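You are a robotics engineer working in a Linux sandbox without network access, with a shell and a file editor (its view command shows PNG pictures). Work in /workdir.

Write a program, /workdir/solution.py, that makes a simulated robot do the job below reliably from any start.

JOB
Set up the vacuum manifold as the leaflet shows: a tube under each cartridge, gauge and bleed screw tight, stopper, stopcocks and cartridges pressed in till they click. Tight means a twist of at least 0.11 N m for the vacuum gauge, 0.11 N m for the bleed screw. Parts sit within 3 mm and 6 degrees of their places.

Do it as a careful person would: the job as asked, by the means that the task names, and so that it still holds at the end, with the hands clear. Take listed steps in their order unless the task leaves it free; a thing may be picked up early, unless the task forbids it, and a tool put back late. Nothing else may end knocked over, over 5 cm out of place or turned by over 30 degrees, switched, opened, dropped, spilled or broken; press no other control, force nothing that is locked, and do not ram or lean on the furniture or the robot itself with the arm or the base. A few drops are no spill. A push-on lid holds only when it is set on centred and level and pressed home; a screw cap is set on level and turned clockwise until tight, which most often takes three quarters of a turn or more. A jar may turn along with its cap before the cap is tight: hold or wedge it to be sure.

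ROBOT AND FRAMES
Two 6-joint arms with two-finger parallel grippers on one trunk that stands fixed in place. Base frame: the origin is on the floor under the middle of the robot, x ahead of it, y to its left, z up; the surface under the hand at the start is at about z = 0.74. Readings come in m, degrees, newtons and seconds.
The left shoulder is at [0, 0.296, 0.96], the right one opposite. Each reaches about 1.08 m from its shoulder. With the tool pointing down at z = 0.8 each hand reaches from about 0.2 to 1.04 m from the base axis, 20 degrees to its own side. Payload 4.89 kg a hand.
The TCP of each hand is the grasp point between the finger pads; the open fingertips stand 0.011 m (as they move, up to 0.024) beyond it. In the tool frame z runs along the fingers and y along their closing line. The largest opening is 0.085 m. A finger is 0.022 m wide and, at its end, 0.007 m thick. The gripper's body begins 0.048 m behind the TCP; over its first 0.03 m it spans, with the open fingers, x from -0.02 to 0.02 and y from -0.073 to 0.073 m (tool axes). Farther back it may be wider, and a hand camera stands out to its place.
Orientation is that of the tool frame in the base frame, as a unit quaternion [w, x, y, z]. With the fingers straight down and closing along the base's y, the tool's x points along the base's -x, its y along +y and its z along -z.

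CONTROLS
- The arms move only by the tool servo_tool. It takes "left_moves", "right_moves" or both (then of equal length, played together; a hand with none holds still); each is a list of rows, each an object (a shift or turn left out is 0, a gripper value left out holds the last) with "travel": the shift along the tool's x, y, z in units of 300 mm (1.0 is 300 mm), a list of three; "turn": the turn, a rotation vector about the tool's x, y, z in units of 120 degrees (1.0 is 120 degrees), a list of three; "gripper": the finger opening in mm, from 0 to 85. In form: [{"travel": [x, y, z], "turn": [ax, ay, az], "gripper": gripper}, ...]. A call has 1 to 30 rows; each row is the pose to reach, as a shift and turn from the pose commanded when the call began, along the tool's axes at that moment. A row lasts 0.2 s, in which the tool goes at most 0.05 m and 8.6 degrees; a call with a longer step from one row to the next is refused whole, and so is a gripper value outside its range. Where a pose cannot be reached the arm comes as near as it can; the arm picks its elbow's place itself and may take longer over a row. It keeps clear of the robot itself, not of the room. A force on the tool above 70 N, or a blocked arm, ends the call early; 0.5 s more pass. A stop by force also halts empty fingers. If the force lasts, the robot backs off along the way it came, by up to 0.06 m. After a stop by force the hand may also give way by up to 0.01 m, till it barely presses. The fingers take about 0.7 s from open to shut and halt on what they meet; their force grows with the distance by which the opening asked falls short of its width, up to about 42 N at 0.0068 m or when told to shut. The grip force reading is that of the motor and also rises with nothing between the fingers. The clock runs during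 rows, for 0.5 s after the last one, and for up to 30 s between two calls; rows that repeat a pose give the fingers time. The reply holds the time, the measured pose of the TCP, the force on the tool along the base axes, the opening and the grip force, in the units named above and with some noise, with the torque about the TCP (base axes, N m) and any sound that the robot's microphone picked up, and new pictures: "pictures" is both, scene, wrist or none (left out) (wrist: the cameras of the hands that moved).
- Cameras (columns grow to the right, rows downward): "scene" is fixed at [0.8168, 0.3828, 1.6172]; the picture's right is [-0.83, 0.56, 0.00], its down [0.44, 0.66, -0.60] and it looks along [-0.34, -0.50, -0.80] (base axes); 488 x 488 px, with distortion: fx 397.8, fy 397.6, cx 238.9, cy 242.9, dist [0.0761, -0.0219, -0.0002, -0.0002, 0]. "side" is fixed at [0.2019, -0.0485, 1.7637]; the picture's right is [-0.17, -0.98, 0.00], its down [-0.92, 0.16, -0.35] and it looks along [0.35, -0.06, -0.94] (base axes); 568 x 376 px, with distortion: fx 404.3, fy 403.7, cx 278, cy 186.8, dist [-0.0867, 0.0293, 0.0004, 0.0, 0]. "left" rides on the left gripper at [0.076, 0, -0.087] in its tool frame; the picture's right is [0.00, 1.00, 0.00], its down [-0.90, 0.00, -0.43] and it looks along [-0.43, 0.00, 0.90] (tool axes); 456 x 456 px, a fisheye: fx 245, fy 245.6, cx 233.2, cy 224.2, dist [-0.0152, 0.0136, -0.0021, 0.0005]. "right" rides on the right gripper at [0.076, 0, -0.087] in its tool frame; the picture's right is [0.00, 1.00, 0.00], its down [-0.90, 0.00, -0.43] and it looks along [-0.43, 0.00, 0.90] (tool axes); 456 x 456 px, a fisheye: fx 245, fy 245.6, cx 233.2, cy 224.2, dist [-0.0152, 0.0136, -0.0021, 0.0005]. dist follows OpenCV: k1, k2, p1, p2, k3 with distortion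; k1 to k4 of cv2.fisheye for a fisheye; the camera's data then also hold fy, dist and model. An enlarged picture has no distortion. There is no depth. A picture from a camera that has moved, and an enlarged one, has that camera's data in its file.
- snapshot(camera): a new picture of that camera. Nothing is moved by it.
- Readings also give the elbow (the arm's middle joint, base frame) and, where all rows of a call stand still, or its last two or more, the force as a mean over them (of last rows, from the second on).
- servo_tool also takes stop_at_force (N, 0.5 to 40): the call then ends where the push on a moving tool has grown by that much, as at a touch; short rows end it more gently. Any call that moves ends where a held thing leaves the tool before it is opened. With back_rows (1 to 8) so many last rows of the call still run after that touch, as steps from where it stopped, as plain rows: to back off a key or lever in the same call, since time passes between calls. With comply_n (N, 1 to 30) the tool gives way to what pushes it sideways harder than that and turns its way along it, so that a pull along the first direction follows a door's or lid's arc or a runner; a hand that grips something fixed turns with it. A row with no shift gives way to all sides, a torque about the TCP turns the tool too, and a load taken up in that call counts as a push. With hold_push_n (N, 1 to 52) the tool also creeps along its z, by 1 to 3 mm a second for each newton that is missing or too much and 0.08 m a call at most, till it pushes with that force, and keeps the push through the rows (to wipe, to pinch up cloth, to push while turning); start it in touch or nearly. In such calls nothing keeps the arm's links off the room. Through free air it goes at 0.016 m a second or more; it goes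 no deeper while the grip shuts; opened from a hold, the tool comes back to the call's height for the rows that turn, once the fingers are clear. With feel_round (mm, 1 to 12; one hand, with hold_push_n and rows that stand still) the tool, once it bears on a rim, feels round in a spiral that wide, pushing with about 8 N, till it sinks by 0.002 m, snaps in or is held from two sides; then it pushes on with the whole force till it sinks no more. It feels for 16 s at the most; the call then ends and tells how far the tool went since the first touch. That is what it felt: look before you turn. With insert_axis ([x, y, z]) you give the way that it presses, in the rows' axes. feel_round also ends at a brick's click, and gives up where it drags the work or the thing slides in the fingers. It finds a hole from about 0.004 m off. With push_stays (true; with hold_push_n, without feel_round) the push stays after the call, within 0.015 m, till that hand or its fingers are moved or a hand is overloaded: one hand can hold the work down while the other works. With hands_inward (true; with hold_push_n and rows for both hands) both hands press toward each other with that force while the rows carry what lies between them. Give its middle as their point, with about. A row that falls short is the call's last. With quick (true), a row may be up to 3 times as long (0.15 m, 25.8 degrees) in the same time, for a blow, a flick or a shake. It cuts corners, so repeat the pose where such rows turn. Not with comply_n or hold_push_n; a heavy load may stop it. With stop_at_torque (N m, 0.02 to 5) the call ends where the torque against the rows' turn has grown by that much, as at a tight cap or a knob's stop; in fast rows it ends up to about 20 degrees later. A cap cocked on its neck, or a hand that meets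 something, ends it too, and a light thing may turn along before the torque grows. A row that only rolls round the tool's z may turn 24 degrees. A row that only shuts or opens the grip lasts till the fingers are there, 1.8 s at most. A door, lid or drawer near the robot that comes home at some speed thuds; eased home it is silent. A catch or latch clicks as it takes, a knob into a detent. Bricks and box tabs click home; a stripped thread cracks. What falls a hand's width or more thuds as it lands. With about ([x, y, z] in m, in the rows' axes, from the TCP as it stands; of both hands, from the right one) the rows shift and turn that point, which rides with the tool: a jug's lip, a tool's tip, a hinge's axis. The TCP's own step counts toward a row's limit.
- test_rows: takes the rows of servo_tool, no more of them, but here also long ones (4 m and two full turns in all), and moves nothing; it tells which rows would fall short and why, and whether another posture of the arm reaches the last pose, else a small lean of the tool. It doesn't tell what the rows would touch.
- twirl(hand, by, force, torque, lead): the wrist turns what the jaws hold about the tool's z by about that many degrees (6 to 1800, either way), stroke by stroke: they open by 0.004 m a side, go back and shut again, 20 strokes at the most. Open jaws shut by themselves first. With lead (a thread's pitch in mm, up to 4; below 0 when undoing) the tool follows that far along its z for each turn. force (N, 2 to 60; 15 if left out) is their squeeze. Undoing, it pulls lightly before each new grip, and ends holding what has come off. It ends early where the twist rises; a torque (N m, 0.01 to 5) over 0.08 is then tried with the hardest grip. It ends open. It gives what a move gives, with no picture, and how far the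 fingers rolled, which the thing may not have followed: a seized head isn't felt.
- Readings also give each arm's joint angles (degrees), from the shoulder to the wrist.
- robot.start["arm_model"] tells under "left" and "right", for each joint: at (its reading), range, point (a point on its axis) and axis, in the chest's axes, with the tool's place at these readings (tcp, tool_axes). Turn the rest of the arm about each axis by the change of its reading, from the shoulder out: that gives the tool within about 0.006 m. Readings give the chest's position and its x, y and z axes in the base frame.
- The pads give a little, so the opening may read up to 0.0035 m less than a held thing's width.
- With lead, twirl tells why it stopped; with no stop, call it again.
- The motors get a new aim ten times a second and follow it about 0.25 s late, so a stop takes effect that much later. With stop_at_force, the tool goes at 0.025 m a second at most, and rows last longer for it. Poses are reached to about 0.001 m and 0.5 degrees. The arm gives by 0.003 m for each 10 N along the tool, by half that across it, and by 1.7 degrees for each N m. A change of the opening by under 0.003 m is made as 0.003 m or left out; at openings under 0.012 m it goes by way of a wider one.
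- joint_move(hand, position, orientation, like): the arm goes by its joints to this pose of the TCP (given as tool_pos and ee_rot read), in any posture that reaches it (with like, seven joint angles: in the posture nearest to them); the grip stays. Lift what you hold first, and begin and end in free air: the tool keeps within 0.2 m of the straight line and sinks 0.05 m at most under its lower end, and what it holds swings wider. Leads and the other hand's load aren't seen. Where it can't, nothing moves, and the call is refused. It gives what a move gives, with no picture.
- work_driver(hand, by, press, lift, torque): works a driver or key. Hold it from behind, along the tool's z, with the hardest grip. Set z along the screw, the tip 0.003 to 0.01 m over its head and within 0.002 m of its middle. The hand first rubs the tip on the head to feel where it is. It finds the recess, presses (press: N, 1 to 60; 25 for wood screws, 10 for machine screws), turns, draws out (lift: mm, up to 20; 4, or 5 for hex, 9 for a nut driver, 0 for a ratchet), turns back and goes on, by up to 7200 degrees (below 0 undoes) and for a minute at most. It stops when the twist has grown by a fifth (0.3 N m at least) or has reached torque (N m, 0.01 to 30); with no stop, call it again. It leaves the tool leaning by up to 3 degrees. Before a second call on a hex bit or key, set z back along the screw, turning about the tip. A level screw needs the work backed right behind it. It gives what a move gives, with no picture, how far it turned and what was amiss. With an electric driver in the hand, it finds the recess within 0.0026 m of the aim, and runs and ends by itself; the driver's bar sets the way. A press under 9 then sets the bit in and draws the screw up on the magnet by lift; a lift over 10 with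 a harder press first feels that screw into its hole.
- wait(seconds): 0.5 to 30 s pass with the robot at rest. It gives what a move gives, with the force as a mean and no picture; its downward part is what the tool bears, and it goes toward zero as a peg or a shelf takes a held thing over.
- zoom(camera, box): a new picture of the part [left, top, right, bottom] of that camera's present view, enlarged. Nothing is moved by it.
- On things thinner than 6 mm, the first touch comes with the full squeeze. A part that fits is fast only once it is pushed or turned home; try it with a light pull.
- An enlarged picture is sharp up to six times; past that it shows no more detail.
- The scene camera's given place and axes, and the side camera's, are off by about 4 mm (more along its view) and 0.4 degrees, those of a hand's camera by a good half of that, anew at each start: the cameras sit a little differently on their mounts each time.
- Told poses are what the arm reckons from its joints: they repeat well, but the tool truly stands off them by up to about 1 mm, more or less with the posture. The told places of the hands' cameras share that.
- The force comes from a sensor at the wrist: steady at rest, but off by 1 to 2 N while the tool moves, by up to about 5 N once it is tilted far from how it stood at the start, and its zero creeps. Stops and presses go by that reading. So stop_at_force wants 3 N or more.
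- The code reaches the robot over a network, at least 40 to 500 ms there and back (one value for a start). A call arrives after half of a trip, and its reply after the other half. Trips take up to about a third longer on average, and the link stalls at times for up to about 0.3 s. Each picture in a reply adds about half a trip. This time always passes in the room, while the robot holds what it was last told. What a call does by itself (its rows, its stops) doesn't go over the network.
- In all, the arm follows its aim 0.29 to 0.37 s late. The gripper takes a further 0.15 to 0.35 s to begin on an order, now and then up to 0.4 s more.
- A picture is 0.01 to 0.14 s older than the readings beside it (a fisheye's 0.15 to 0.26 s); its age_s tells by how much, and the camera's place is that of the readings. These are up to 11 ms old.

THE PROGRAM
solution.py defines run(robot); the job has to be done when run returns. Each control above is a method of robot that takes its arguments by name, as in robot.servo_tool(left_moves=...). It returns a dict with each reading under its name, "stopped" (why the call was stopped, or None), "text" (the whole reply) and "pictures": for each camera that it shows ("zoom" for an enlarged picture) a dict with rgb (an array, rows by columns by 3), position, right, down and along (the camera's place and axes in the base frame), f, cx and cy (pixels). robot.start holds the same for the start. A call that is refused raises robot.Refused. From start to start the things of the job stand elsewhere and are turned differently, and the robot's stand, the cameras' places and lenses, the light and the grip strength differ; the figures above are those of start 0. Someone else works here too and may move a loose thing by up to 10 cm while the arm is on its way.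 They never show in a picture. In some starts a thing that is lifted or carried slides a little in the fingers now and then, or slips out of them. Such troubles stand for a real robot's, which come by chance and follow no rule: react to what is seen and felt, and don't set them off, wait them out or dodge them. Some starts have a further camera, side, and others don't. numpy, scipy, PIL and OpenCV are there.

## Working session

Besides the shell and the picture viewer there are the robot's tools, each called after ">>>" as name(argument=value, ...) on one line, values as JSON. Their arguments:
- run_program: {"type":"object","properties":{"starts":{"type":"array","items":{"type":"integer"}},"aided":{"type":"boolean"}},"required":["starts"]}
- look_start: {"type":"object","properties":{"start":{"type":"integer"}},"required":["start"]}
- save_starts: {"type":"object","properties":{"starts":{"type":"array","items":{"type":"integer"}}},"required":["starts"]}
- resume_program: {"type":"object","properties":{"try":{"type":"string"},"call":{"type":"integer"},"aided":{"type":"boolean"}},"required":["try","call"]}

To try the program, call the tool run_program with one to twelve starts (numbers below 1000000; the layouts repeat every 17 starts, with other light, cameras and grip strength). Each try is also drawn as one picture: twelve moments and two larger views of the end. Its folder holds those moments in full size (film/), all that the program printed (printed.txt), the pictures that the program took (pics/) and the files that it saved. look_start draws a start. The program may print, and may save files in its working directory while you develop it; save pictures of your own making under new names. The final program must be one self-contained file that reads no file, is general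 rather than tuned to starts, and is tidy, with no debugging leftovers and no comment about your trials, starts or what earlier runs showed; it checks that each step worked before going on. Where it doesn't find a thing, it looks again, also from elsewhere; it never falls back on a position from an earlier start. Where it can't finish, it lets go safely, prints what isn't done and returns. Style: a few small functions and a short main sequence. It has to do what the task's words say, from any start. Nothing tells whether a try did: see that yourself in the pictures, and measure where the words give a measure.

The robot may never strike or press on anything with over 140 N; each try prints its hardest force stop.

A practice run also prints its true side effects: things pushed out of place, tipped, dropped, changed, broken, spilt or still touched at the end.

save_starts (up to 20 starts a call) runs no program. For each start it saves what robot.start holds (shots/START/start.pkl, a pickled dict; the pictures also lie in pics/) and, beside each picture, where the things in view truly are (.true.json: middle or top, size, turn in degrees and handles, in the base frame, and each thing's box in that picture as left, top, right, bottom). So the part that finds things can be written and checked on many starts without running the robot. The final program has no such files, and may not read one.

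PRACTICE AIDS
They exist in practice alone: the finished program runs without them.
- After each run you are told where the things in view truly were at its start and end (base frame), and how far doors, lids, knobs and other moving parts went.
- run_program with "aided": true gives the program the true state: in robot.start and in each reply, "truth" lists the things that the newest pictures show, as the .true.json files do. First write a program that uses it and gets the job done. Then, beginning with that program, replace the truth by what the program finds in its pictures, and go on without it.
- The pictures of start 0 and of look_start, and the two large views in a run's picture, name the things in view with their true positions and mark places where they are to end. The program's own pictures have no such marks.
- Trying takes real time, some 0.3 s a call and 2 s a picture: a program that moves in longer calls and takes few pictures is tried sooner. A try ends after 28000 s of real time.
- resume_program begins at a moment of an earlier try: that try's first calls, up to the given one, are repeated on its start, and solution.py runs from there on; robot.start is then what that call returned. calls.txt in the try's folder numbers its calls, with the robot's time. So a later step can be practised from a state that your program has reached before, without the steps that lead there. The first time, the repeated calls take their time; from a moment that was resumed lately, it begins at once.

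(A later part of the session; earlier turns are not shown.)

>>> run_program(starts=[126,127,128,129,130,131,132,133,134,135,136,141])

```text
start 126: the program ran to its end; ended at 1776 s after 709 calls; force stops 0; side effects: none; picture: runs/046_start126/film.png
truly, at the start (base frame, m): manifold tank middle [0.713, -0.031, 0.788], turned -88.0 degrees; collection rack middle [0.83, -0.03, 0.778], turned -90.0 degrees; manifold lid middle [0.558, -0.034, 0.755], turned -82.0 degrees; collection tube middle [0.612, 0.203, 0.781], turned -75.0 degrees; collection tube middle [0.649, 0.213, 0.781], turned -75.0 degrees; collection tube middle [0.685, 0.223, 0.781], turned -75.0 degrees; collection tube middle [0.722, 0.233, 0.781], turned -75.0 degrees; collection tube middle [0.759, 0.243, 0.781], turned -75.0 degrees; red stopcock middle [0.632, -0.223, 0.745], turned 129.0 degrees; red cartridge middle [0.627, -0.446, 0.749], turned 174.0 degrees; yellow stopcock middle [0.598, -0.23, 0.745], turned -83.0 degrees; yellow cartridge middle [0.769, -0.417, 0.749], turned -3.0 degrees; green stopcock middle [0.948, -0.046, 0.745], turned 20.0 degrees; green cartridge middle [0.701, -0.389, 0.749], turned 172.0 degrees; blue stopcock middle [0.828, -0.45, 0.745], turned 155.0 degrees; blue cartridge middle [0.535, -0.256, 0.749], turned -59.0 degrees
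truly, at the end (base frame, m): manifold tank middle [0.713, -0.031, 0.788], turned -88.0 degrees; collection rack middle [0.713, -0.022, 0.787], turned -88.0 degrees; manifold lid middle [0.713, -0.022, 0.846], turned -88.0 degrees; collection tube middle [0.711, 0.048, 0.791], turned 18.0 degrees; collection tube middle [0.712, 0.02, 0.791], turned -59.0 degrees; collection tube middle [0.713, -0.008, 0.791], turned -60.0 degrees; collection tube middle [0.713, -0.036, 0.791], turned -118.0 degrees; collection tube middle [0.714, -0.064, 0.791], turned -70.0 degrees; red stopcock middle [0.707, 0.048, 0.87], turned -88.0 degrees; red cartridge middle [0.711, 0.048, 0.915], turned -178.0 degrees; yellow stopcock middle [0.708, 0.02, 0.87], turned -87.0 degrees; yellow cartridge middle [0.712, 0.02, 0.915], turned 21.0 degrees; green stopcock middle [0.709, -0.008, 0.87], turned -90.0 degrees; green cartridge middle [0.712, -0.008, 0.915], turned -132.0 degrees; blue stopcock middle [0.71, -0.036, 0.87], turned -88.0 degrees; blue cartridge middle [0.713, -0.036, 0.915], turned 154.0 degrees
red stopcock: the red stopcock slipped from the fingers
red stopcock: the red stopcock slipped from the fingers
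yellow stopcock: the yellow stopcock does not sit right
green cartridge: the green cartridge slipped from the fingers
Not done: nothing

start 127: the program ran to its end; ended at 1887 s after 659 calls; force stops 0; side effects: none; picture: runs/046_start127/film.png
truly, at the start (base frame, m): manifold tank middle [0.715, -0.05, 0.788], turned -90.0 degrees; collection rack middle [0.822, -0.013, 0.778], turned -90.0 degrees; manifold lid middle [0.49, 0.026, 0.755], turned -16.0 degrees; collection tube middle [0.659, 0.182, 0.781], turned -85.0 degrees; collection tube middle [0.697, 0.185, 0.781], turned -85.0 degrees; collection tube middle [0.734, 0.188, 0.781], turned -85.0 degrees; collection tube middle [0.772, 0.191, 0.781], turned -85.0 degrees; collection tube middle [0.81, 0.195, 0.781], turned -85.0 degrees; red stopcock middle [0.924, 0.008, 0.745], turned 176.0 degrees; red cartridge middle [0.697, -0.457, 0.749], turned 129.0 degrees; yellow stopcock middle [0.438, -0.313, 0.745], turned 146.0 degrees; yellow cartridge middle [0.846, -0.346, 0.749], turned -89.0 degrees; green stopcock middle [0.609, -0.431, 0.745], turned 34.0 degrees; green cartridge middle [0.942, -0.103, 0.749], turned -20.0 degrees; blue stopcock middle [0.613, -0.297, 0.745], turned -124.0 degrees; blue cartridge middle [0.552, -0.305, 0.749], turned -59.0 degrees
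truly, at the end (base frame, m): manifold tank middle [0.715, -0.05, 0.788], turned -90.0 degrees; collection rack middle [0.715, -0.041, 0.787], turned -90.0 degrees; manifold lid middle [0.716, -0.04, 0.846], turned -90.0 degrees; collection tube middle [0.715, 0.029, 0.791], turned 0.0 degrees; collection tube middle [0.715, 0.001, 0.791], turned -63.0 degrees; collection tube middle [0.715, -0.026, 0.791], turned -62.0 degrees; collection tube middle [0.715, -0.055, 0.791], turned -119.0 degrees; collection tube middle [0.716, -0.083, 0.791], turned -90.0 degrees; red stopcock middle [0.712, 0.03, 0.87], turned -89.0 degrees; red cartridge middle [0.716, 0.03, 0.915], turned -117.0 degrees; yellow stopcock middle [0.712, 0.002, 0.87], turned -90.0 degrees; yellow cartridge middle [0.716, 0.002, 0.915], turned -89.0 degrees; green stopcock middle [0.712, -0.026, 0.87], turned -90.0 degrees; green cartridge middle [0.716, -0.026, 0.915], turned 89.0 degrees; blue stopcock middle [0.712, -0.054, 0.87], turned -89.0 degrees; blue cartridge middle [0.716, -0.054, 0.915], turned -104.0 degrees
stopper: the stopper is not where it was
Not done: nothing

start 128: the program ran to its end; ended at 1548 s after 610 calls; force stops 0; side effects: none; picture: runs/046_start128/film.png
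truly, at the start (base frame, m): manifold tank middle [0.609, -0.047, 0.788], turned -91.0 degrees; collection rack middle [0.721, 0.026, 0.778], turned -88.0 degrees; manifold lid middle [0.406, -0.026, 0.755], turned -61.0 degrees; collection tube middle [0.478, 0.252, 0.781], turned -110.0 degrees; collection tube middle [0.514, 0.24, 0.781], turned -110.0 degrees; collection tube middle [0.55, 0.227, 0.781], turned -110.0 degrees; collection tube middle [0.585, 0.214, 0.781], turned -110.0 degrees; collection tube middle [0.621, 0.201, 0.781], turned -110.0 degrees; red stopcock middle [0.678, -0.489, 0.745], turned 115.0 degrees; red cartridge middle [0.674, -0.405, 0.754], turned -73.0 degrees; yellow stopcock middle [0.463, -0.27, 0.745], turned 137.0 degrees; yellow cartridge middle [0.394, -0.301, 0.749], turned -59.0 degrees; green stopcock middle [0.818, 0.045, 0.745], turned -159.0 degrees; green cartridge middle [0.496, -0.339, 0.749], turned -107.0 degrees; blue stopcock middle [0.586, -0.443, 0.745], turned 169.0 degrees; blue cartridge middle [0.751, -0.352, 0.749], turned -98.0 degrees
truly, at the end (base frame, m): manifold tank middle [0.609, -0.047, 0.788], turned -91.0 degrees; collection rack middle [0.609, -0.038, 0.787], turned -91.0 degrees; manifold lid middle [0.61, -0.037, 0.846], turned -91.0 degrees; collection tube middle [0.609, -0.081, 0.791], turned -107.0 degrees; collection tube middle [0.609, -0.053, 0.791], turned -121.0 degrees; collection tube middle [0.61, -0.025, 0.791], turned -121.0 degrees; collection tube middle [0.61, 0.003, 0.791], turned -120.0 degrees; collection tube middle [0.611, 0.031, 0.791], turned -16.0 degrees; red stopcock middle [0.608, 0.033, 0.87], turned -91.0 degrees; red cartridge middle [0.611, 0.033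, 0.915], turned 173.0 degrees; yellow stopcock middle [0.607, 0.005, 0.87], turned -91.0 degrees; yellow cartridge middle [0.611, 0.005, 0.915], turned -107.0 degrees; green stopcock middle [0.607, -0.023, 0.87], turned -90.0 degrees; green cartridge middle [0.61, -0.023, 0.915], turned 107.0 degrees; blue stopcock middle [0.606, -0.051, 0.87], turned -91.0 degrees; blue cartridge middle [0.61, -0.051, 0.915], turned 165.0 degrees
Not done: nothing

start 129: the program ran to its end; ended at 1656 s after 615 calls; force stops 0; side effects: none; picture: runs/046_start129/film.png
truly, at the start (base frame, m): manifold tank middle [0.715, -0.05, 0.788], turned -90.0 degrees; collection rack middle [0.83, -0.03, 0.778], turned -90.0 degrees; manifold lid middle [0.486, -0.12, 0.755], turned 3.0 degrees; collection tube middle [0.537, 0.165, 0.781], turned -89.0 degrees; collection tube middle [0.575, 0.166, 0.781], turned -89.0 degrees; collection tube middle [0.613, 0.166, 0.781], turned -89.0 degrees; collection tube middle [0.651, 0.167, 0.781], turned -89.0 degrees; collection tube middle [0.689, 0.167, 0.781], turned -89.0 degrees; red stopcock middle [0.826, -0.201, 0.745], turned 65.0 degrees; red cartridge middle [0.733, -0.403, 0.749], turned 2.0 degrees; yellow stopcock middle [0.507, -0.232, 0.745], turned 44.0 degrees; yellow cartridge middle [0.549, -0.29, 0.749], turned -12.0 degrees; green stopcock middle [0.857, -0.337, 0.745], turned 101.0 degrees; green cartridge middle [0.501, -0.364, 0.749], turned 109.0 degrees; blue stopcock middle [0.889, -0.095, 0.745], turned 92.0 degrees; blue cartridge middle [0.826, -0.416, 0.749], turned 177.0 degrees
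truly, at the end (base frame, m): manifold tank middle [0.714, -0.05, 0.788], turned -89.0 degrees; collection rack middle [0.714, -0.041, 0.787], turned -89.0 degrees; manifold lid middle [0.714, -0.04, 0.846], turned -89.0 degrees; collection tube middle [0.713, 0.029, 0.791], turned 1.0 degrees; collection tube middle [0.713, 0.001, 0.791], turned -89.0 degrees; collection tube middle [0.713, -0.027, 0.791], turned -89.0 degrees; collection tube middle [0.714, -0.055, 0.791], turned -89.0 degrees; collection tube middle [0.714, -0.083, 0.791], turned -89.0 degrees; red stopcock middle [0.71, 0.03, 0.87], turned -89.0 degrees; red cartridge middle [0.713, 0.03, 0.915], turned -12.0 degrees; yellow stopcock middle [0.71, 0.002, 0.87], turned -88.0 degrees; yellow cartridge middle [0.713, 0.002, 0.915], turned -105.0 degrees; green stopcock middle [0.71, -0.026, 0.87], turned -87.0 degrees; green cartridge middle [0.714, -0.026, 0.915], turned 164.0 degrees; blue stopcock middle [0.711, -0.054, 0.87], turned -89.0 degrees; blue cartridge middle [0.714, -0.054, 0.915], turned 168.0 degrees
gauge: the gauge is not where it was
Not done: nothing

start 130: the program ran to its end; ended at 1458 s after 596 calls; force stops 0; side effects: none; picture: runs/046_start130/film.png
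truly, at the start (base frame, m): manifold tank middle [0.671, -0.093, 0.788], turned -91.0 degrees; collection rack middle [0.813, -0.053, 0.778], turned -89.0 degrees; manifold lid middle [0.544, -0.07, 0.755], turned -90.0 degrees; collection tube middle [0.607, 0.16, 0.781], turned -72.0 degrees; collection tube middle [0.643, 0.171, 0.781], turned -72.0 degrees; collection tube middle [0.679, 0.183, 0.781], turned -72.0 degrees; collection tube middle [0.715, 0.195, 0.781], turned -72.0 degrees; collection tube middle [0.751, 0.206, 0.781], turned -72.0 degrees; red stopcock middle [0.79, -0.49, 0.745], turned -13.0 degrees; red cartridge middle [0.589, -0.497, 0.749], turned 137.0 degrees; yellow stopcock middle [0.754, -0.448, 0.745], turned -42.0 degrees; yellow cartridge middle [0.503, -0.273, 0.749], turned 79.0 degrees; green stopcock middle [0.547, -0.357, 0.745], turned 28.0 degrees; green cartridge middle [0.725, -0.506, 0.749], turned 133.0 degrees; blue stopcock middle [0.797, -0.418, 0.745], turned -165.0 degrees; blue cartridge middle [0.398, -0.295, 0.749], turned -57.0 degrees
truly, at the end (base frame, m): manifold tank middle [0.671, -0.093, 0.788], turned -91.0 degrees; collection rack middle [0.673, -0.084, 0.787], turned -91.0 degrees; manifold lid middle [0.672, -0.083, 0.846], turned -91.0 degrees; collection tube middle [0.674, -0.014, 0.791], turned 17.0 degrees; collection tube middle [0.673, -0.042, 0.791], turned -65.0 degrees; collection tube middle [0.673, -0.071, 0.791], turned -63.0 degrees; collection tube middle [0.672, -0.098, 0.791], turned -62.0 degrees; collection tube middle [0.671, -0.126, 0.791], turned -73.0 degrees; red stopcock middle [0.67, -0.013, 0.87], turned -90.0 degrees; red cartridge middle [0.674, -0.013, 0.915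], turned 179.0 degrees; yellow stopcock middle [0.67, -0.041, 0.87], turned -91.0 degrees; yellow cartridge middle [0.673, -0.041, 0.915], turned -90.0 degrees; green stopcock middle [0.669, -0.068, 0.87], turned -91.0 degrees; green cartridge middle [0.673, -0.069, 0.915], turned 165.0 degrees; blue stopcock middle [0.668, -0.097, 0.87], turned -90.0 degrees; blue cartridge middle [0.672, -0.097, 0.915], turned -92.0 degrees
Not done: nothing

start 131: the program ran to its end; ended at 499 s after 223 calls; force stops 0; side effects: none; picture: runs/046_start131/film.png
truly, at the start (base frame, m): manifold tank middle [0.705, -0.055, 0.788], turned -88.0 degrees; collection rack middle [0.83, -0.03, 0.778], turned -90.0 degrees; manifold lid middle [0.595, -0.025, 0.755], turned -89.0 degrees; collection tube middle [0.694, 0.231, 0.781], turned -91.0 degrees; collection tube middle [0.731, 0.23, 0.781], turned -91.0 degrees; collection tube middle [0.769, 0.229, 0.781], turned -91.0 degrees; collection tube middle [0.807, 0.229, 0.781], turned -91.0 degrees; collection tube middle [0.845, 0.228, 0.781], turned -91.0 degrees; red stopcock middle [0.802, -0.473, 0.745], turned 104.0 degrees; red cartridge middle [0.776, -0.411, 0.749], turned -146.0 degrees; yellow stopcock middle [0.572, -0.288, 0.745], turned 7.0 degrees; yellow cartridge middle [0.52, -0.243, 0.749], turned -97.0 degrees; green stopcock middle [0.498, -0.363, 0.745], turned 58.0 degrees; green cartridge middle [0.957, -0.061, 0.749], turned -171.0 degrees; blue stopcock middle [0.499, 0.008, 0.745], turned 48.0 degrees; blue cartridge middle [0.814, -0.19, 0.749], turned 103.0 degrees
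truly, at the end (base frame, m): manifold tank middle [0.705, -0.055, 0.788], turned -88.0 degrees; collection rack middle [0.706, -0.046, 0.787], turned -88.0 degrees; manifold lid middle [0.595, -0.025, 0.755], turned -89.0 degrees; collection tube middle [0.707, -0.088, 0.791], turned -89.0 degrees; collection tube middle [0.707, -0.06, 0.791], turned -88.0 degrees; collection tube middle [0.706, -0.032, 0.791], turned -88.0 degrees; collection tube middle [0.705, -0.003, 0.791], turned -44.0 degrees; collection tube middle [0.704, 0.024, 0.791], turned -43.0 degrees; red stopcock middle [0.802, -0.473, 0.745], turned 104.0 degrees; red cartridge middle [0.776, -0.411, 0.749], turned -146.0 degrees; yellow stopcock middle [0.572, -0.288, 0.745], turned 7.0 degrees; yellow cartridge middle [0.52, -0.243, 0.749], turned -97.0 degrees; green stopcock middle [0.498, -0.363, 0.745], turned 58.0 degrees; green cartridge middle [0.957, -0.061, 0.749], turned -171.0 degrees; blue stopcock middle [0.499, 0.008, 0.745], turned 48.0 degrees; blue cartridge middle [0.812, -0.19, 0.749], turned -176.0 degrees
lid: no grasp reaches the lid
lid: no grasp reaches the lid
lid: no grasp reaches the lid
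lid: no grasp reaches the lid
lid: no grasp reaches the lid
lid: no grasp reaches the lid
lid: no grasp reaches the lid
lid: no grasp reaches the lid
lid: no grasp reaches the lid
lid: no grasp reaches the lid
lid: no grasp reaches the lid
lid: no grasp reaches the lid
lid: no grasp reaches the lid
lid: no grasp reaches the lid
lid: no grasp reaches the lid
lid: no grasp reaches the lid
lid: no grasp reaches the lid
lid: no grasp reaches the lid
lid: no grasp reaches the lid
lid: no grasp reaches the lid
Stopped: the lid could not be put in
Not done: lid, gauge, bleed screw, stopper, red stopcock, yellow stopcock, green stopcock, blue stopcock, purple stopcock, red cartridge, yellow cartridge, green cartridge, blue cartridge, purple cartridge

start 132: the program ran to its end; ended at 1531 s after 615 calls; force stops 0; side effects: none; picture: runs/046_start132/film.png
truly, at the start (base frame, m): manifold tank middle [0.715, -0.05, 0.788], turned -90.0 degrees; collection rack middle [0.852, 0.006, 0.778], turned -92.0 degrees; manifold lid middle [0.486, 0.098, 0.755], turned 70.0 degrees; collection tube middle [0.692, 0.194, 0.781], turned -87.0 degrees; collection tube middle [0.73, 0.196, 0.781], turned -87.0 degrees; collection tube middle [0.768, 0.198, 0.781], turned -87.0 degrees; collection tube middle [0.806, 0.2, 0.781], turned -87.0 degrees; collection tube middle [0.844, 0.202, 0.781], turned -87.0 degrees; red stopcock middle [0.521, -0.227, 0.745], turned 148.0 degrees; red cartridge middle [0.831, -0.437, 0.749], turned 101.0 degrees; yellow stopcock middle [0.614, -0.101, 0.745], turned 52.0 degrees; yellow cartridge middle [0.818, -0.18, 0.749], turned 123.0 degrees; green stopcock middle [0.734, -0.427, 0.745], turned 157.0 degrees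; green cartridge middle [0.612, -0.195, 0.749], turned 0.0 degrees; blue stopcock middle [0.577, -0.312, 0.745], turned -3.0 degrees; blue cartridge middle [0.509, -0.134, 0.749], turned -121.0 degrees
truly, at the end (base frame, m): manifold tank middle [0.715, -0.05, 0.788], turned -90.0 degrees; collection rack middle [0.716, -0.039, 0.787], turned -90.0 degrees; manifold lid middle [0.716, -0.04, 0.846], turned -90.0 degrees; collection tube middle [0.716, 0.031, 0.791], turned 0.0 degrees; collection tube middle [0.716, 0.003, 0.791], turned -60.0 degrees; collection tube middle [0.717, -0.025, 0.791], turned -62.0 degrees; collection tube middle [0.716, -0.053, 0.791], turned -60.0 degrees; collection tube middle [0.716, -0.08, 0.791], turned -90.0 degrees; red stopcock middle [0.712, 0.03, 0.87], turned -91.0 degrees; red cartridge middle [0.716, 0.03, 0.915], turned 164.0 degrees; yellow stopcock middle [0.712, 0.002, 0.87], turned -90.0 degrees; yellow cartridge middle [0.716, 0.002, 0.915], turned 74.0 degrees; green stopcock middle [0.712, -0.026, 0.87], turned -90.0 degrees; green cartridge middle [0.716, -0.026, 0.915], turned -23.0 degrees; blue stopcock middle [0.712, -0.054, 0.87], turned -88.0 degrees; blue cartridge middle [0.716, -0.054, 0.915], turned -104.0 degrees
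stopper: the stopper is not where it was
green cartridge: the fingers did not close on the green cartridge
Not done: nothing

start 133: the program ran to its end; ended at 1902 s after 702 calls; force stops 0; side effects: none; picture: runs/046_start133/film.png
truly, at the start (base frame, m): manifold tank middle [0.726, -0.03, 0.788], turned -89.0 degrees; collection rack middle [0.827, 0.004, 0.778], turned -89.0 degrees; manifold lid middle [0.521, 0.037, 0.755], turned -66.0 degrees; collection tube middle [0.686, 0.247, 0.781], turned -103.0 degrees; collection tube middle [0.723, 0.238, 0.781], turned -103.0 degrees; collection tube middle [0.76, 0.229, 0.781], turned -103.0 degrees; collection tube middle [0.797, 0.221, 0.781], turned -103.0 degrees; collection tube middle [0.834, 0.212, 0.781], turned -103.0 degrees; red stopcock middle [0.494, -0.298, 0.745], turned 30.0 degrees; red cartridge middle [0.624, -0.174, 0.749], turned -121.0 degrees; yellow stopcock middle [0.668, -0.229, 0.745], turned -90.0 degrees; yellow cartridge middle [0.915, -0.012, 0.749], turned 108.0 degrees; green stopcock middle [0.691, -0.43, 0.745], turned 88.0 degrees; green cartridge middle [0.932, -0.116, 0.749], turned -102.0 degrees; blue stopcock middle [0.593, -0.176, 0.745], turned -9.0 degrees; blue cartridge middle [0.541, -0.373, 0.749], turned 81.0 degrees
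truly, at the end (base frame, m): manifold tank middle [0.726, -0.031, 0.788], turned -89.0 degrees; collection rack middle [0.726, -0.021, 0.787], turned -89.0 degrees; manifold lid middle [0.726, -0.02, 0.846], turned -89.0 degrees; collection tube middle [0.727, -0.064, 0.791], turned -105.0 degrees; collection tube middle [0.727, -0.036, 0.791], turned -89.0 degrees; collection tube middle [0.726, -0.008, 0.791], turned -89.0 degrees; collection tube middle [0.726, 0.02, 0.791], turned -89.0 degrees; collection tube middle [0.726, 0.049, 0.791], turned -19.0 degrees; red stopcock middle [0.721, 0.049, 0.87], turned -87.0 degrees; red cartridge middle [0.725, 0.05, 0.915], turned 154.0 degrees; yellow stopcock middle [0.722, 0.022, 0.87], turned -89.0 degrees; yellow cartridge middle [0.726, 0.022, 0.915], turned -32.0 degrees; green stopcock middle [0.723, -0.007, 0.87], turned -88.0 degrees; green cartridge middle [0.726, -0.006, 0.915], turned 109.0 degrees; blue stopcock middle [0.723, -0.035, 0.87], turned -87.0 degrees; blue cartridge middle [0.727, -0.034, 0.915], turned 153.0 degrees
stopper: the stopper slipped from the fingers
green cartridge: the green cartridge slipped from the fingers
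Not done: nothing

start 134: the program ran to its end; ended at 1890 s after 686 calls; force stops 0; side effects: none; picture: runs/046_start134/film.png
truly, at the start (base frame, m): manifold tank middle [0.818, -0.022, 0.788], turned -88.0 degrees; collection rack middle [0.926, -0.037, 0.778], turned -89.0 degrees; manifold lid middle [0.647, 0.144, 0.755], turned 104.0 degrees; collection tube middle [0.796, 0.222, 0.781], turned -97.0 degrees; collection tube middle [0.833, 0.217, 0.781], turned -97.0 degrees; collection tube middle [0.871, 0.213, 0.781], turned -97.0 degrees; collection tube middle [0.909, 0.208, 0.781], turned -97.0 degrees; collection tube middle [0.947, 0.204, 0.781], turned -97.0 degrees; red stopcock middle [0.704, -0.245, 0.745], turned 99.0 degrees; red cartridge middle [0.595, -0.255, 0.749], turned -158.0 degrees; yellow stopcock middle [0.665, -0.098, 0.745], turned 177.0 degrees; yellow cartridge middle [0.946, -0.295, 0.749], turned -94.0 degrees; green stopcock middle [0.996, 0.064, 0.745], turned 124.0 degrees; green cartridge middle [0.892, -0.394, 0.749], turned 177.0 degrees; blue stopcock middle [0.723, -0.15, 0.745], turned -71.0 degrees; blue cartridge middle [0.6, -0.104, 0.749], turned -25.0 degrees
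truly, at the end (base frame, m): manifold tank middle [0.819, -0.022, 0.788], turned -88.0 degrees; collection rack middle [0.819, -0.013, 0.787], turned -88.0 degrees; manifold lid middle [0.819, -0.012, 0.846], turned -88.0 degrees; collection tube middle [0.821, -0.055, 0.791], turned 1.0 degrees; collection tube middle [0.819, -0.027, 0.791], turned -115.0 degrees; collection tube middle [0.818, 0.0, 0.791], turned -89.0 degrees; collection tube middle [0.818, 0.028, 0.791], turned -88.0 degrees; collection tube middle [0.816, 0.057, 0.791], turned -15.0 degrees; red stopcock middle [0.813, 0.058, 0.87], turned -90.0 degrees; red cartridge middle [0.816, 0.058, 0.915], turned -104.0 degrees; yellow stopcock middle [0.814, 0.03, 0.87], turned -86.0 degrees; yellow cartridge middle [0.817, 0.03, 0.915], turned -92.0 degrees; green stopcock middle [0.815, 0.002, 0.87], turned -87.0 degrees; green cartridge middle [0.818, 0.002, 0.915], turned -131.0 degrees; blue stopcock middle [0.815, -0.026, 0.87], turned -89.0 degrees; blue cartridge middle [0.819, -0.026, 0.915], turned -104.0 degrees
lid: the lid slipped from the fingers
Not done: nothing

start 135: the program ran to its end; ended at 1775 s after 605 calls; force stops 0; side effects: none; picture: runs/046_start135/film.png
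truly, at the start (base frame, m): manifold tank middle [0.615, -0.05, 0.788], turned -90.0 degrees; collection rack middle [0.726, -0.019, 0.778], turned -87.0 degrees; manifold lid middle [0.411, -0.061, 0.755], turned 74.0 degrees; collection tube middle [0.589, 0.2, 0.781], turned -100.0 degrees; collection tube middle [0.626, 0.193, 0.781], turned -100.0 degrees; collection tube middle [0.664, 0.187, 0.781], turned -100.0 degrees; collection tube middle [0.701, 0.18, 0.781], turned -100.0 degrees; collection tube middle [0.739, 0.174, 0.781], turned -100.0 degrees; red stopcock middle [0.743, -0.201, 0.745], turned 163.0 degrees; red cartridge middle [0.609, -0.444, 0.749], turned 53.0 degrees; yellow stopcock middle [0.695, -0.197, 0.745], turned -149.0 degrees; yellow cartridge middle [0.446, -0.422, 0.749], turned -98.0 degrees; green stopcock middle [0.711, -0.257, 0.762], turned -90.0 degrees; green cartridge middle [0.461, -0.32, 0.749], turned -153.0 degrees; blue stopcock middle [0.522, -0.146, 0.745], turned 93.0 degrees; blue cartridge middle [0.755, -0.248, 0.749], turned 80.0 degrees
truly, at the end (base frame, m): manifold tank middle [0.615, -0.05, 0.788], turned -90.0 degrees; collection rack middle [0.616, -0.041, 0.787], turned -90.0 degrees; manifold lid middle [0.616, -0.039, 0.846], turned -90.0 degrees; collection tube middle [0.616, -0.083, 0.791], turned -106.0 degrees; collection tube middle [0.616, -0.055, 0.791], turned -90.0 degrees; collection tube middle [0.616, -0.028, 0.791], turned -90.0 degrees; collection tube middle [0.616, 0.0, 0.791], turned -90.0 degrees; collection tube middle [0.616, 0.029, 0.791], turned -16.0 degrees; red stopcock middle [0.612, 0.031, 0.87], turned -89.0 degrees; red cartridge middle [0.616, 0.031, 0.915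], turned 169.0 degrees; yellow stopcock middle [0.612, 0.003, 0.87], turned -89.0 degrees; yellow cartridge middle [0.616, 0.003, 0.915], turned -104.0 degrees; green stopcock middle [0.612, -0.025, 0.87], turned -91.0 degrees; green cartridge middle [0.616, -0.025, 0.915], turned -103.0 degrees; blue stopcock middle [0.612, -0.054, 0.87], turned -88.0 degrees; blue cartridge middle [0.616, -0.053, 0.915], turned -31.0 degrees
purple stopcock: the purple stopcock is not where it was
purple stopcock: the purple stopcock has swung in the fingers
Not done: nothing

start 136: the program ran to its end; ended at 1743 s after 653 calls; force stops 0; side effects: none; picture: runs/046_start136/film.png
truly, at the start (base frame, m): manifold tank middle [0.616, -0.024, 0.788], turned -92.0 degrees; collection rack middle [0.723, -0.024, 0.778], turned -91.0 degrees; manifold lid middle [0.498, -0.024, 0.755], turned -87.0 degrees; collection tube middle [0.484, 0.203, 0.781], turned -93.0 degrees; collection tube middle [0.522, 0.201, 0.781], turned -93.0 degrees; collection tube middle [0.56, 0.199, 0.781], turned -93.0 degrees; collection tube middle [0.598, 0.196, 0.781], turned -93.0 degrees; collection tube middle [0.636, 0.194, 0.781], turned -93.0 degrees; red stopcock middle [0.752, -0.328, 0.745], turned -108.0 degrees; red cartridge middle [0.448, -0.382, 0.749], turned -104.0 degrees; yellow stopcock middle [0.408, -0.158, 0.745], turned 19.0 degrees; yellow cartridge middle [0.814, -0.105, 0.749], turned -107.0 degrees; green stopcock middle [0.742, -0.436, 0.745], turned 43.0 degrees; green cartridge middle [0.533, -0.228, 0.749], turned -171.0 degrees; blue stopcock middle [0.576, -0.449, 0.745], turned 83.0 degrees; blue cartridge middle [0.727, -0.219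, 0.749], turned 52.0 degrees
truly, at the end (base frame, m): manifold tank middle [0.616, -0.024, 0.788], turned -92.0 degrees; collection rack middle [0.616, -0.015, 0.787], turned -92.0 degrees; manifold lid middle [0.616, -0.014, 0.846], turned -92.0 degrees; collection tube middle [0.615, -0.058, 0.791], turned -91.0 degrees; collection tube middle [0.616, -0.03, 0.791], turned -91.0 degrees; collection tube middle [0.617, -0.002, 0.791], turned -92.0 degrees; collection tube middle [0.617, 0.026, 0.791], turned -91.0 degrees; collection tube middle [0.618, 0.054, 0.791], turned -2.0 degrees; red stopcock middle [0.615, 0.056, 0.87], turned -92.0 degrees; red cartridge middle [0.618, 0.056, 0.915], turned -105.0 degrees; yellow stopcock middle [0.614, 0.028, 0.87], turned -90.0 degrees; yellow cartridge middle [0.617, 0.028, 0.915], turned 177.0 degrees; green stopcock middle [0.613, 0.0, 0.87], turned -91.0 degrees; green cartridge middle [0.617, 0.0, 0.915], turned 163.0 degrees; blue stopcock middle [0.612, -0.028, 0.87], turned -90.0 degrees; blue cartridge middle [0.616, -0.028, 0.915], turned 145.0 degrees
red stopcock: the fingers did not close on the red stopcock
purple stopcock: the fingers did not close on the purple stopcock
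Not done: nothing

start 141: the program ran to its end; ended at 1589 s after 655 calls; force stops 0; side effects: none; picture: runs/046_start141/film.png
truly, at the start (base frame, m): manifold tank middle [0.611, -0.04, 0.788], turned -91.0 degrees; collection rack middle [0.819, -0.006, 0.778], turned 42.0 degrees; manifold lid middle [0.423, 0.082, 0.755], turned -82.0 degrees; collection tube middle [0.661, 0.168, 0.781], turned -66.0 degrees; collection tube middle [0.696, 0.184, 0.781], turned -66.0 degrees; collection tube middle [0.731, 0.199, 0.781], turned -66.0 degrees; collection tube middle [0.765, 0.215, 0.781], turned -66.0 degrees; collection tube middle [0.8, 0.23, 0.781], turned -66.0 degrees; red stopcock middle [0.432, -0.158, 0.745], turned -142.0 degrees; red cartridge middle [0.46, -0.233, 0.749], turned 117.0 degrees; yellow stopcock middle [0.699, -0.43, 0.745], turned 32.0 degrees; yellow cartridge middle [0.558, -0.453, 0.749], turned 16.0 degrees; green stopcock middle [0.333, -0.244, 0.745], turned 114.0 degrees; green cartridge middle [0.501, -0.345, 0.749], turned -92.0 degrees; blue stopcock middle [0.476, -0.149, 0.745], turned 163.0 degrees; blue cartridge middle [0.464, -0.413, 0.749], turned -177.0 degrees
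truly, at the end (base frame, m): manifold tank middle [0.611, -0.04, 0.788], turned -91.0 degrees; collection rack middle [0.612, -0.031, 0.787], turned 89.0 degrees; manifold lid middle [0.612, -0.03, 0.846], turned -91.0 degrees; collection tube middle [0.612, -0.073, 0.791], turned -62.0 degrees; collection tube middle [0.612, -0.045, 0.791], turned -62.0 degrees; collection tube middle [0.613, -0.017, 0.791], turned -61.0 degrees; collection tube middle [0.613, 0.011, 0.791], turned -62.0 degrees; collection tube middle [0.613, 0.039, 0.791], turned 28.0 degrees; red stopcock middle [0.61, 0.04, 0.87], turned -91.0 degrees; red cartridge middle [0.613, 0.04, 0.915], turned 165.0 degrees; yellow stopcock middle [0.609, 0.012, 0.87], turned -91.0 degrees; yellow cartridge middle [0.613, 0.012, 0.915], turned -33.0 degrees; green stopcock middle [0.609, -0.016, 0.87], turned -91.0 degrees; green cartridge middle [0.612, -0.016, 0.915], turned -105.0 degrees; blue stopcock middle [0.608, -0.044, 0.87], turned -90.0 degrees; blue cartridge middle [0.611, -0.044, 0.915], turned 178.0 degrees
yellow stopcock: the yellow stopcock slipped from the fingers
green stopcock: the green stopcock is not where it was
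Not done: nothing
```

```bash
cd /workdir; ls; ls runs | tail -15; cmp solution.py v/final4.py && echo same; cat runs/046_start131/printed.txt | head -50; ls runs/046_start131; ls runs/046_start131/pics | tail -20
```

```text
build.py
cx
dev.py
devhooks.py
ed.py
ends.py
exp
fits.py
lg
mfits.py
mk_stop.py
mont.py
pics
plan_map.py
runs
shots
solution.py
src
src_ctx10
src_ctx11
src_ctx4
src_ctx5
src_ctx6
src_ctx7
src_ctx8
src_ctx9
src_final1
src_final2
src_final3
src_final4
start0
stopset.pkl
t_cal.py
t_cart.py
t_dark.py
t_dark2.py
t_dim.py
t_held.py
t_held2.py
t_leaf.py
t_pad.py
t_pad2.py
t_pad3.py
t_parts.py
t_pass.py
t_pen.py
t_plan.py
t_plate.py
t_push.py
t_rack.py
t_reg.py
t_reg2.py
t_route.py
t_share.py
t_sight.py
t_spin.py
t_spin2.py
t_stand.py
t_stop.py
t_stop2.py
t_stop3.py
t_stop4.py
t_tank.py
t_tank2.py
t_tank3.py
t_tmp.py
t_tube.py
t_tube2.py
tankcases.pkl
tools.py
tr
v
043_start125
044_start124
045_start124
046_start126
046_start127
046_start128
046_start129
046_start130
046_start131
046_start132
046_start133
046_start134
046_start135
046_start136
046_start141
same
lid: no grasp reaches the lid
lid: no grasp reaches the lid
lid: no grasp reaches the lid
lid: no grasp reaches the lid
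lid: no grasp reaches the lid
lid: no grasp reaches the lid
lid: no grasp reaches the lid
lid: no grasp reaches the lid
lid: no grasp reaches the lid
lid: no grasp reaches the lid
lid: no grasp reaches the lid
lid: no grasp reaches the lid
lid: no grasp reaches the lid
lid: no grasp reaches the lid
lid: no grasp reaches the lid
lid: no grasp reaches the lid
lid: no grasp reaches the lid
lid: no grasp reaches the lid
lid: no grasp reaches the lid
lid: no grasp reaches the lid
Stopped: the lid could not be put in
Not done: lid, gauge, bleed screw, stopper, red stopcock, yellow stopcock, green stopcock, blue stopcock, purple stopcock, red cartridge, yellow cartridge, green cartridge, blue cartridge, purple cartridge
calls.txt
film
film.png
pics
printed.txt
solution.py
243_zoom.json
243_zoom.png
244_zoom.json
244_zoom.png
246_zoom.json
246_zoom.png
247_zoom.json
247_zoom.png
250_zoom.json
250_zoom.png
251_zoom.json
251_zoom.png
253_zoom.json
253_zoom.png
254_zoom.json
254_zoom.png
256_zoom.json
256_zoom.png
257_zoom.json
257_zoom.png
```

```bash
cd /workdir; python3 ends.py 046; wc -l src/*.py; cat ends.py
```

```text
   164 src/a_geom.py
   239 src/b_arm.py
   189 src/c_see.py
   203 src/d_models.py
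   190 src/e_find.py
   214 src/f_bench.py
   222 src/g_plan.py
   499 src/h_work.py
    53 src/z_main.py
  1973 total
"end views of a batch, cropped round the manifold: python3 ends.py 032"
import sys,glob,cv2,numpy as np
ims=[]
for run in sorted(glob.glob(f'runs/{sys.argv[1]}_*')):
    f=sorted(glob.glob(run+'/film/*'))
    im=cv2.imread([p for p in f if p.endswith('.png')][-1]); h,w=im.shape[:2]
    c=cv2.resize(im[int(h*.28):int(h*.84),int(w*.08):int(w*.64)],(400,400),interpolation=cv2.INTER_CUBIC)
    cv2.putText(c,run[9:],(4,18),0,.6,(0,255,255),2); ims.append(c)
ims+=[np.zeros_like(ims[0])]*(-len(ims)%4)
cv2.imwrite('v/a.png',np.vstack([np.hstack(ims[i:i+4]) for i in range(0,len(ims),4)]))
```

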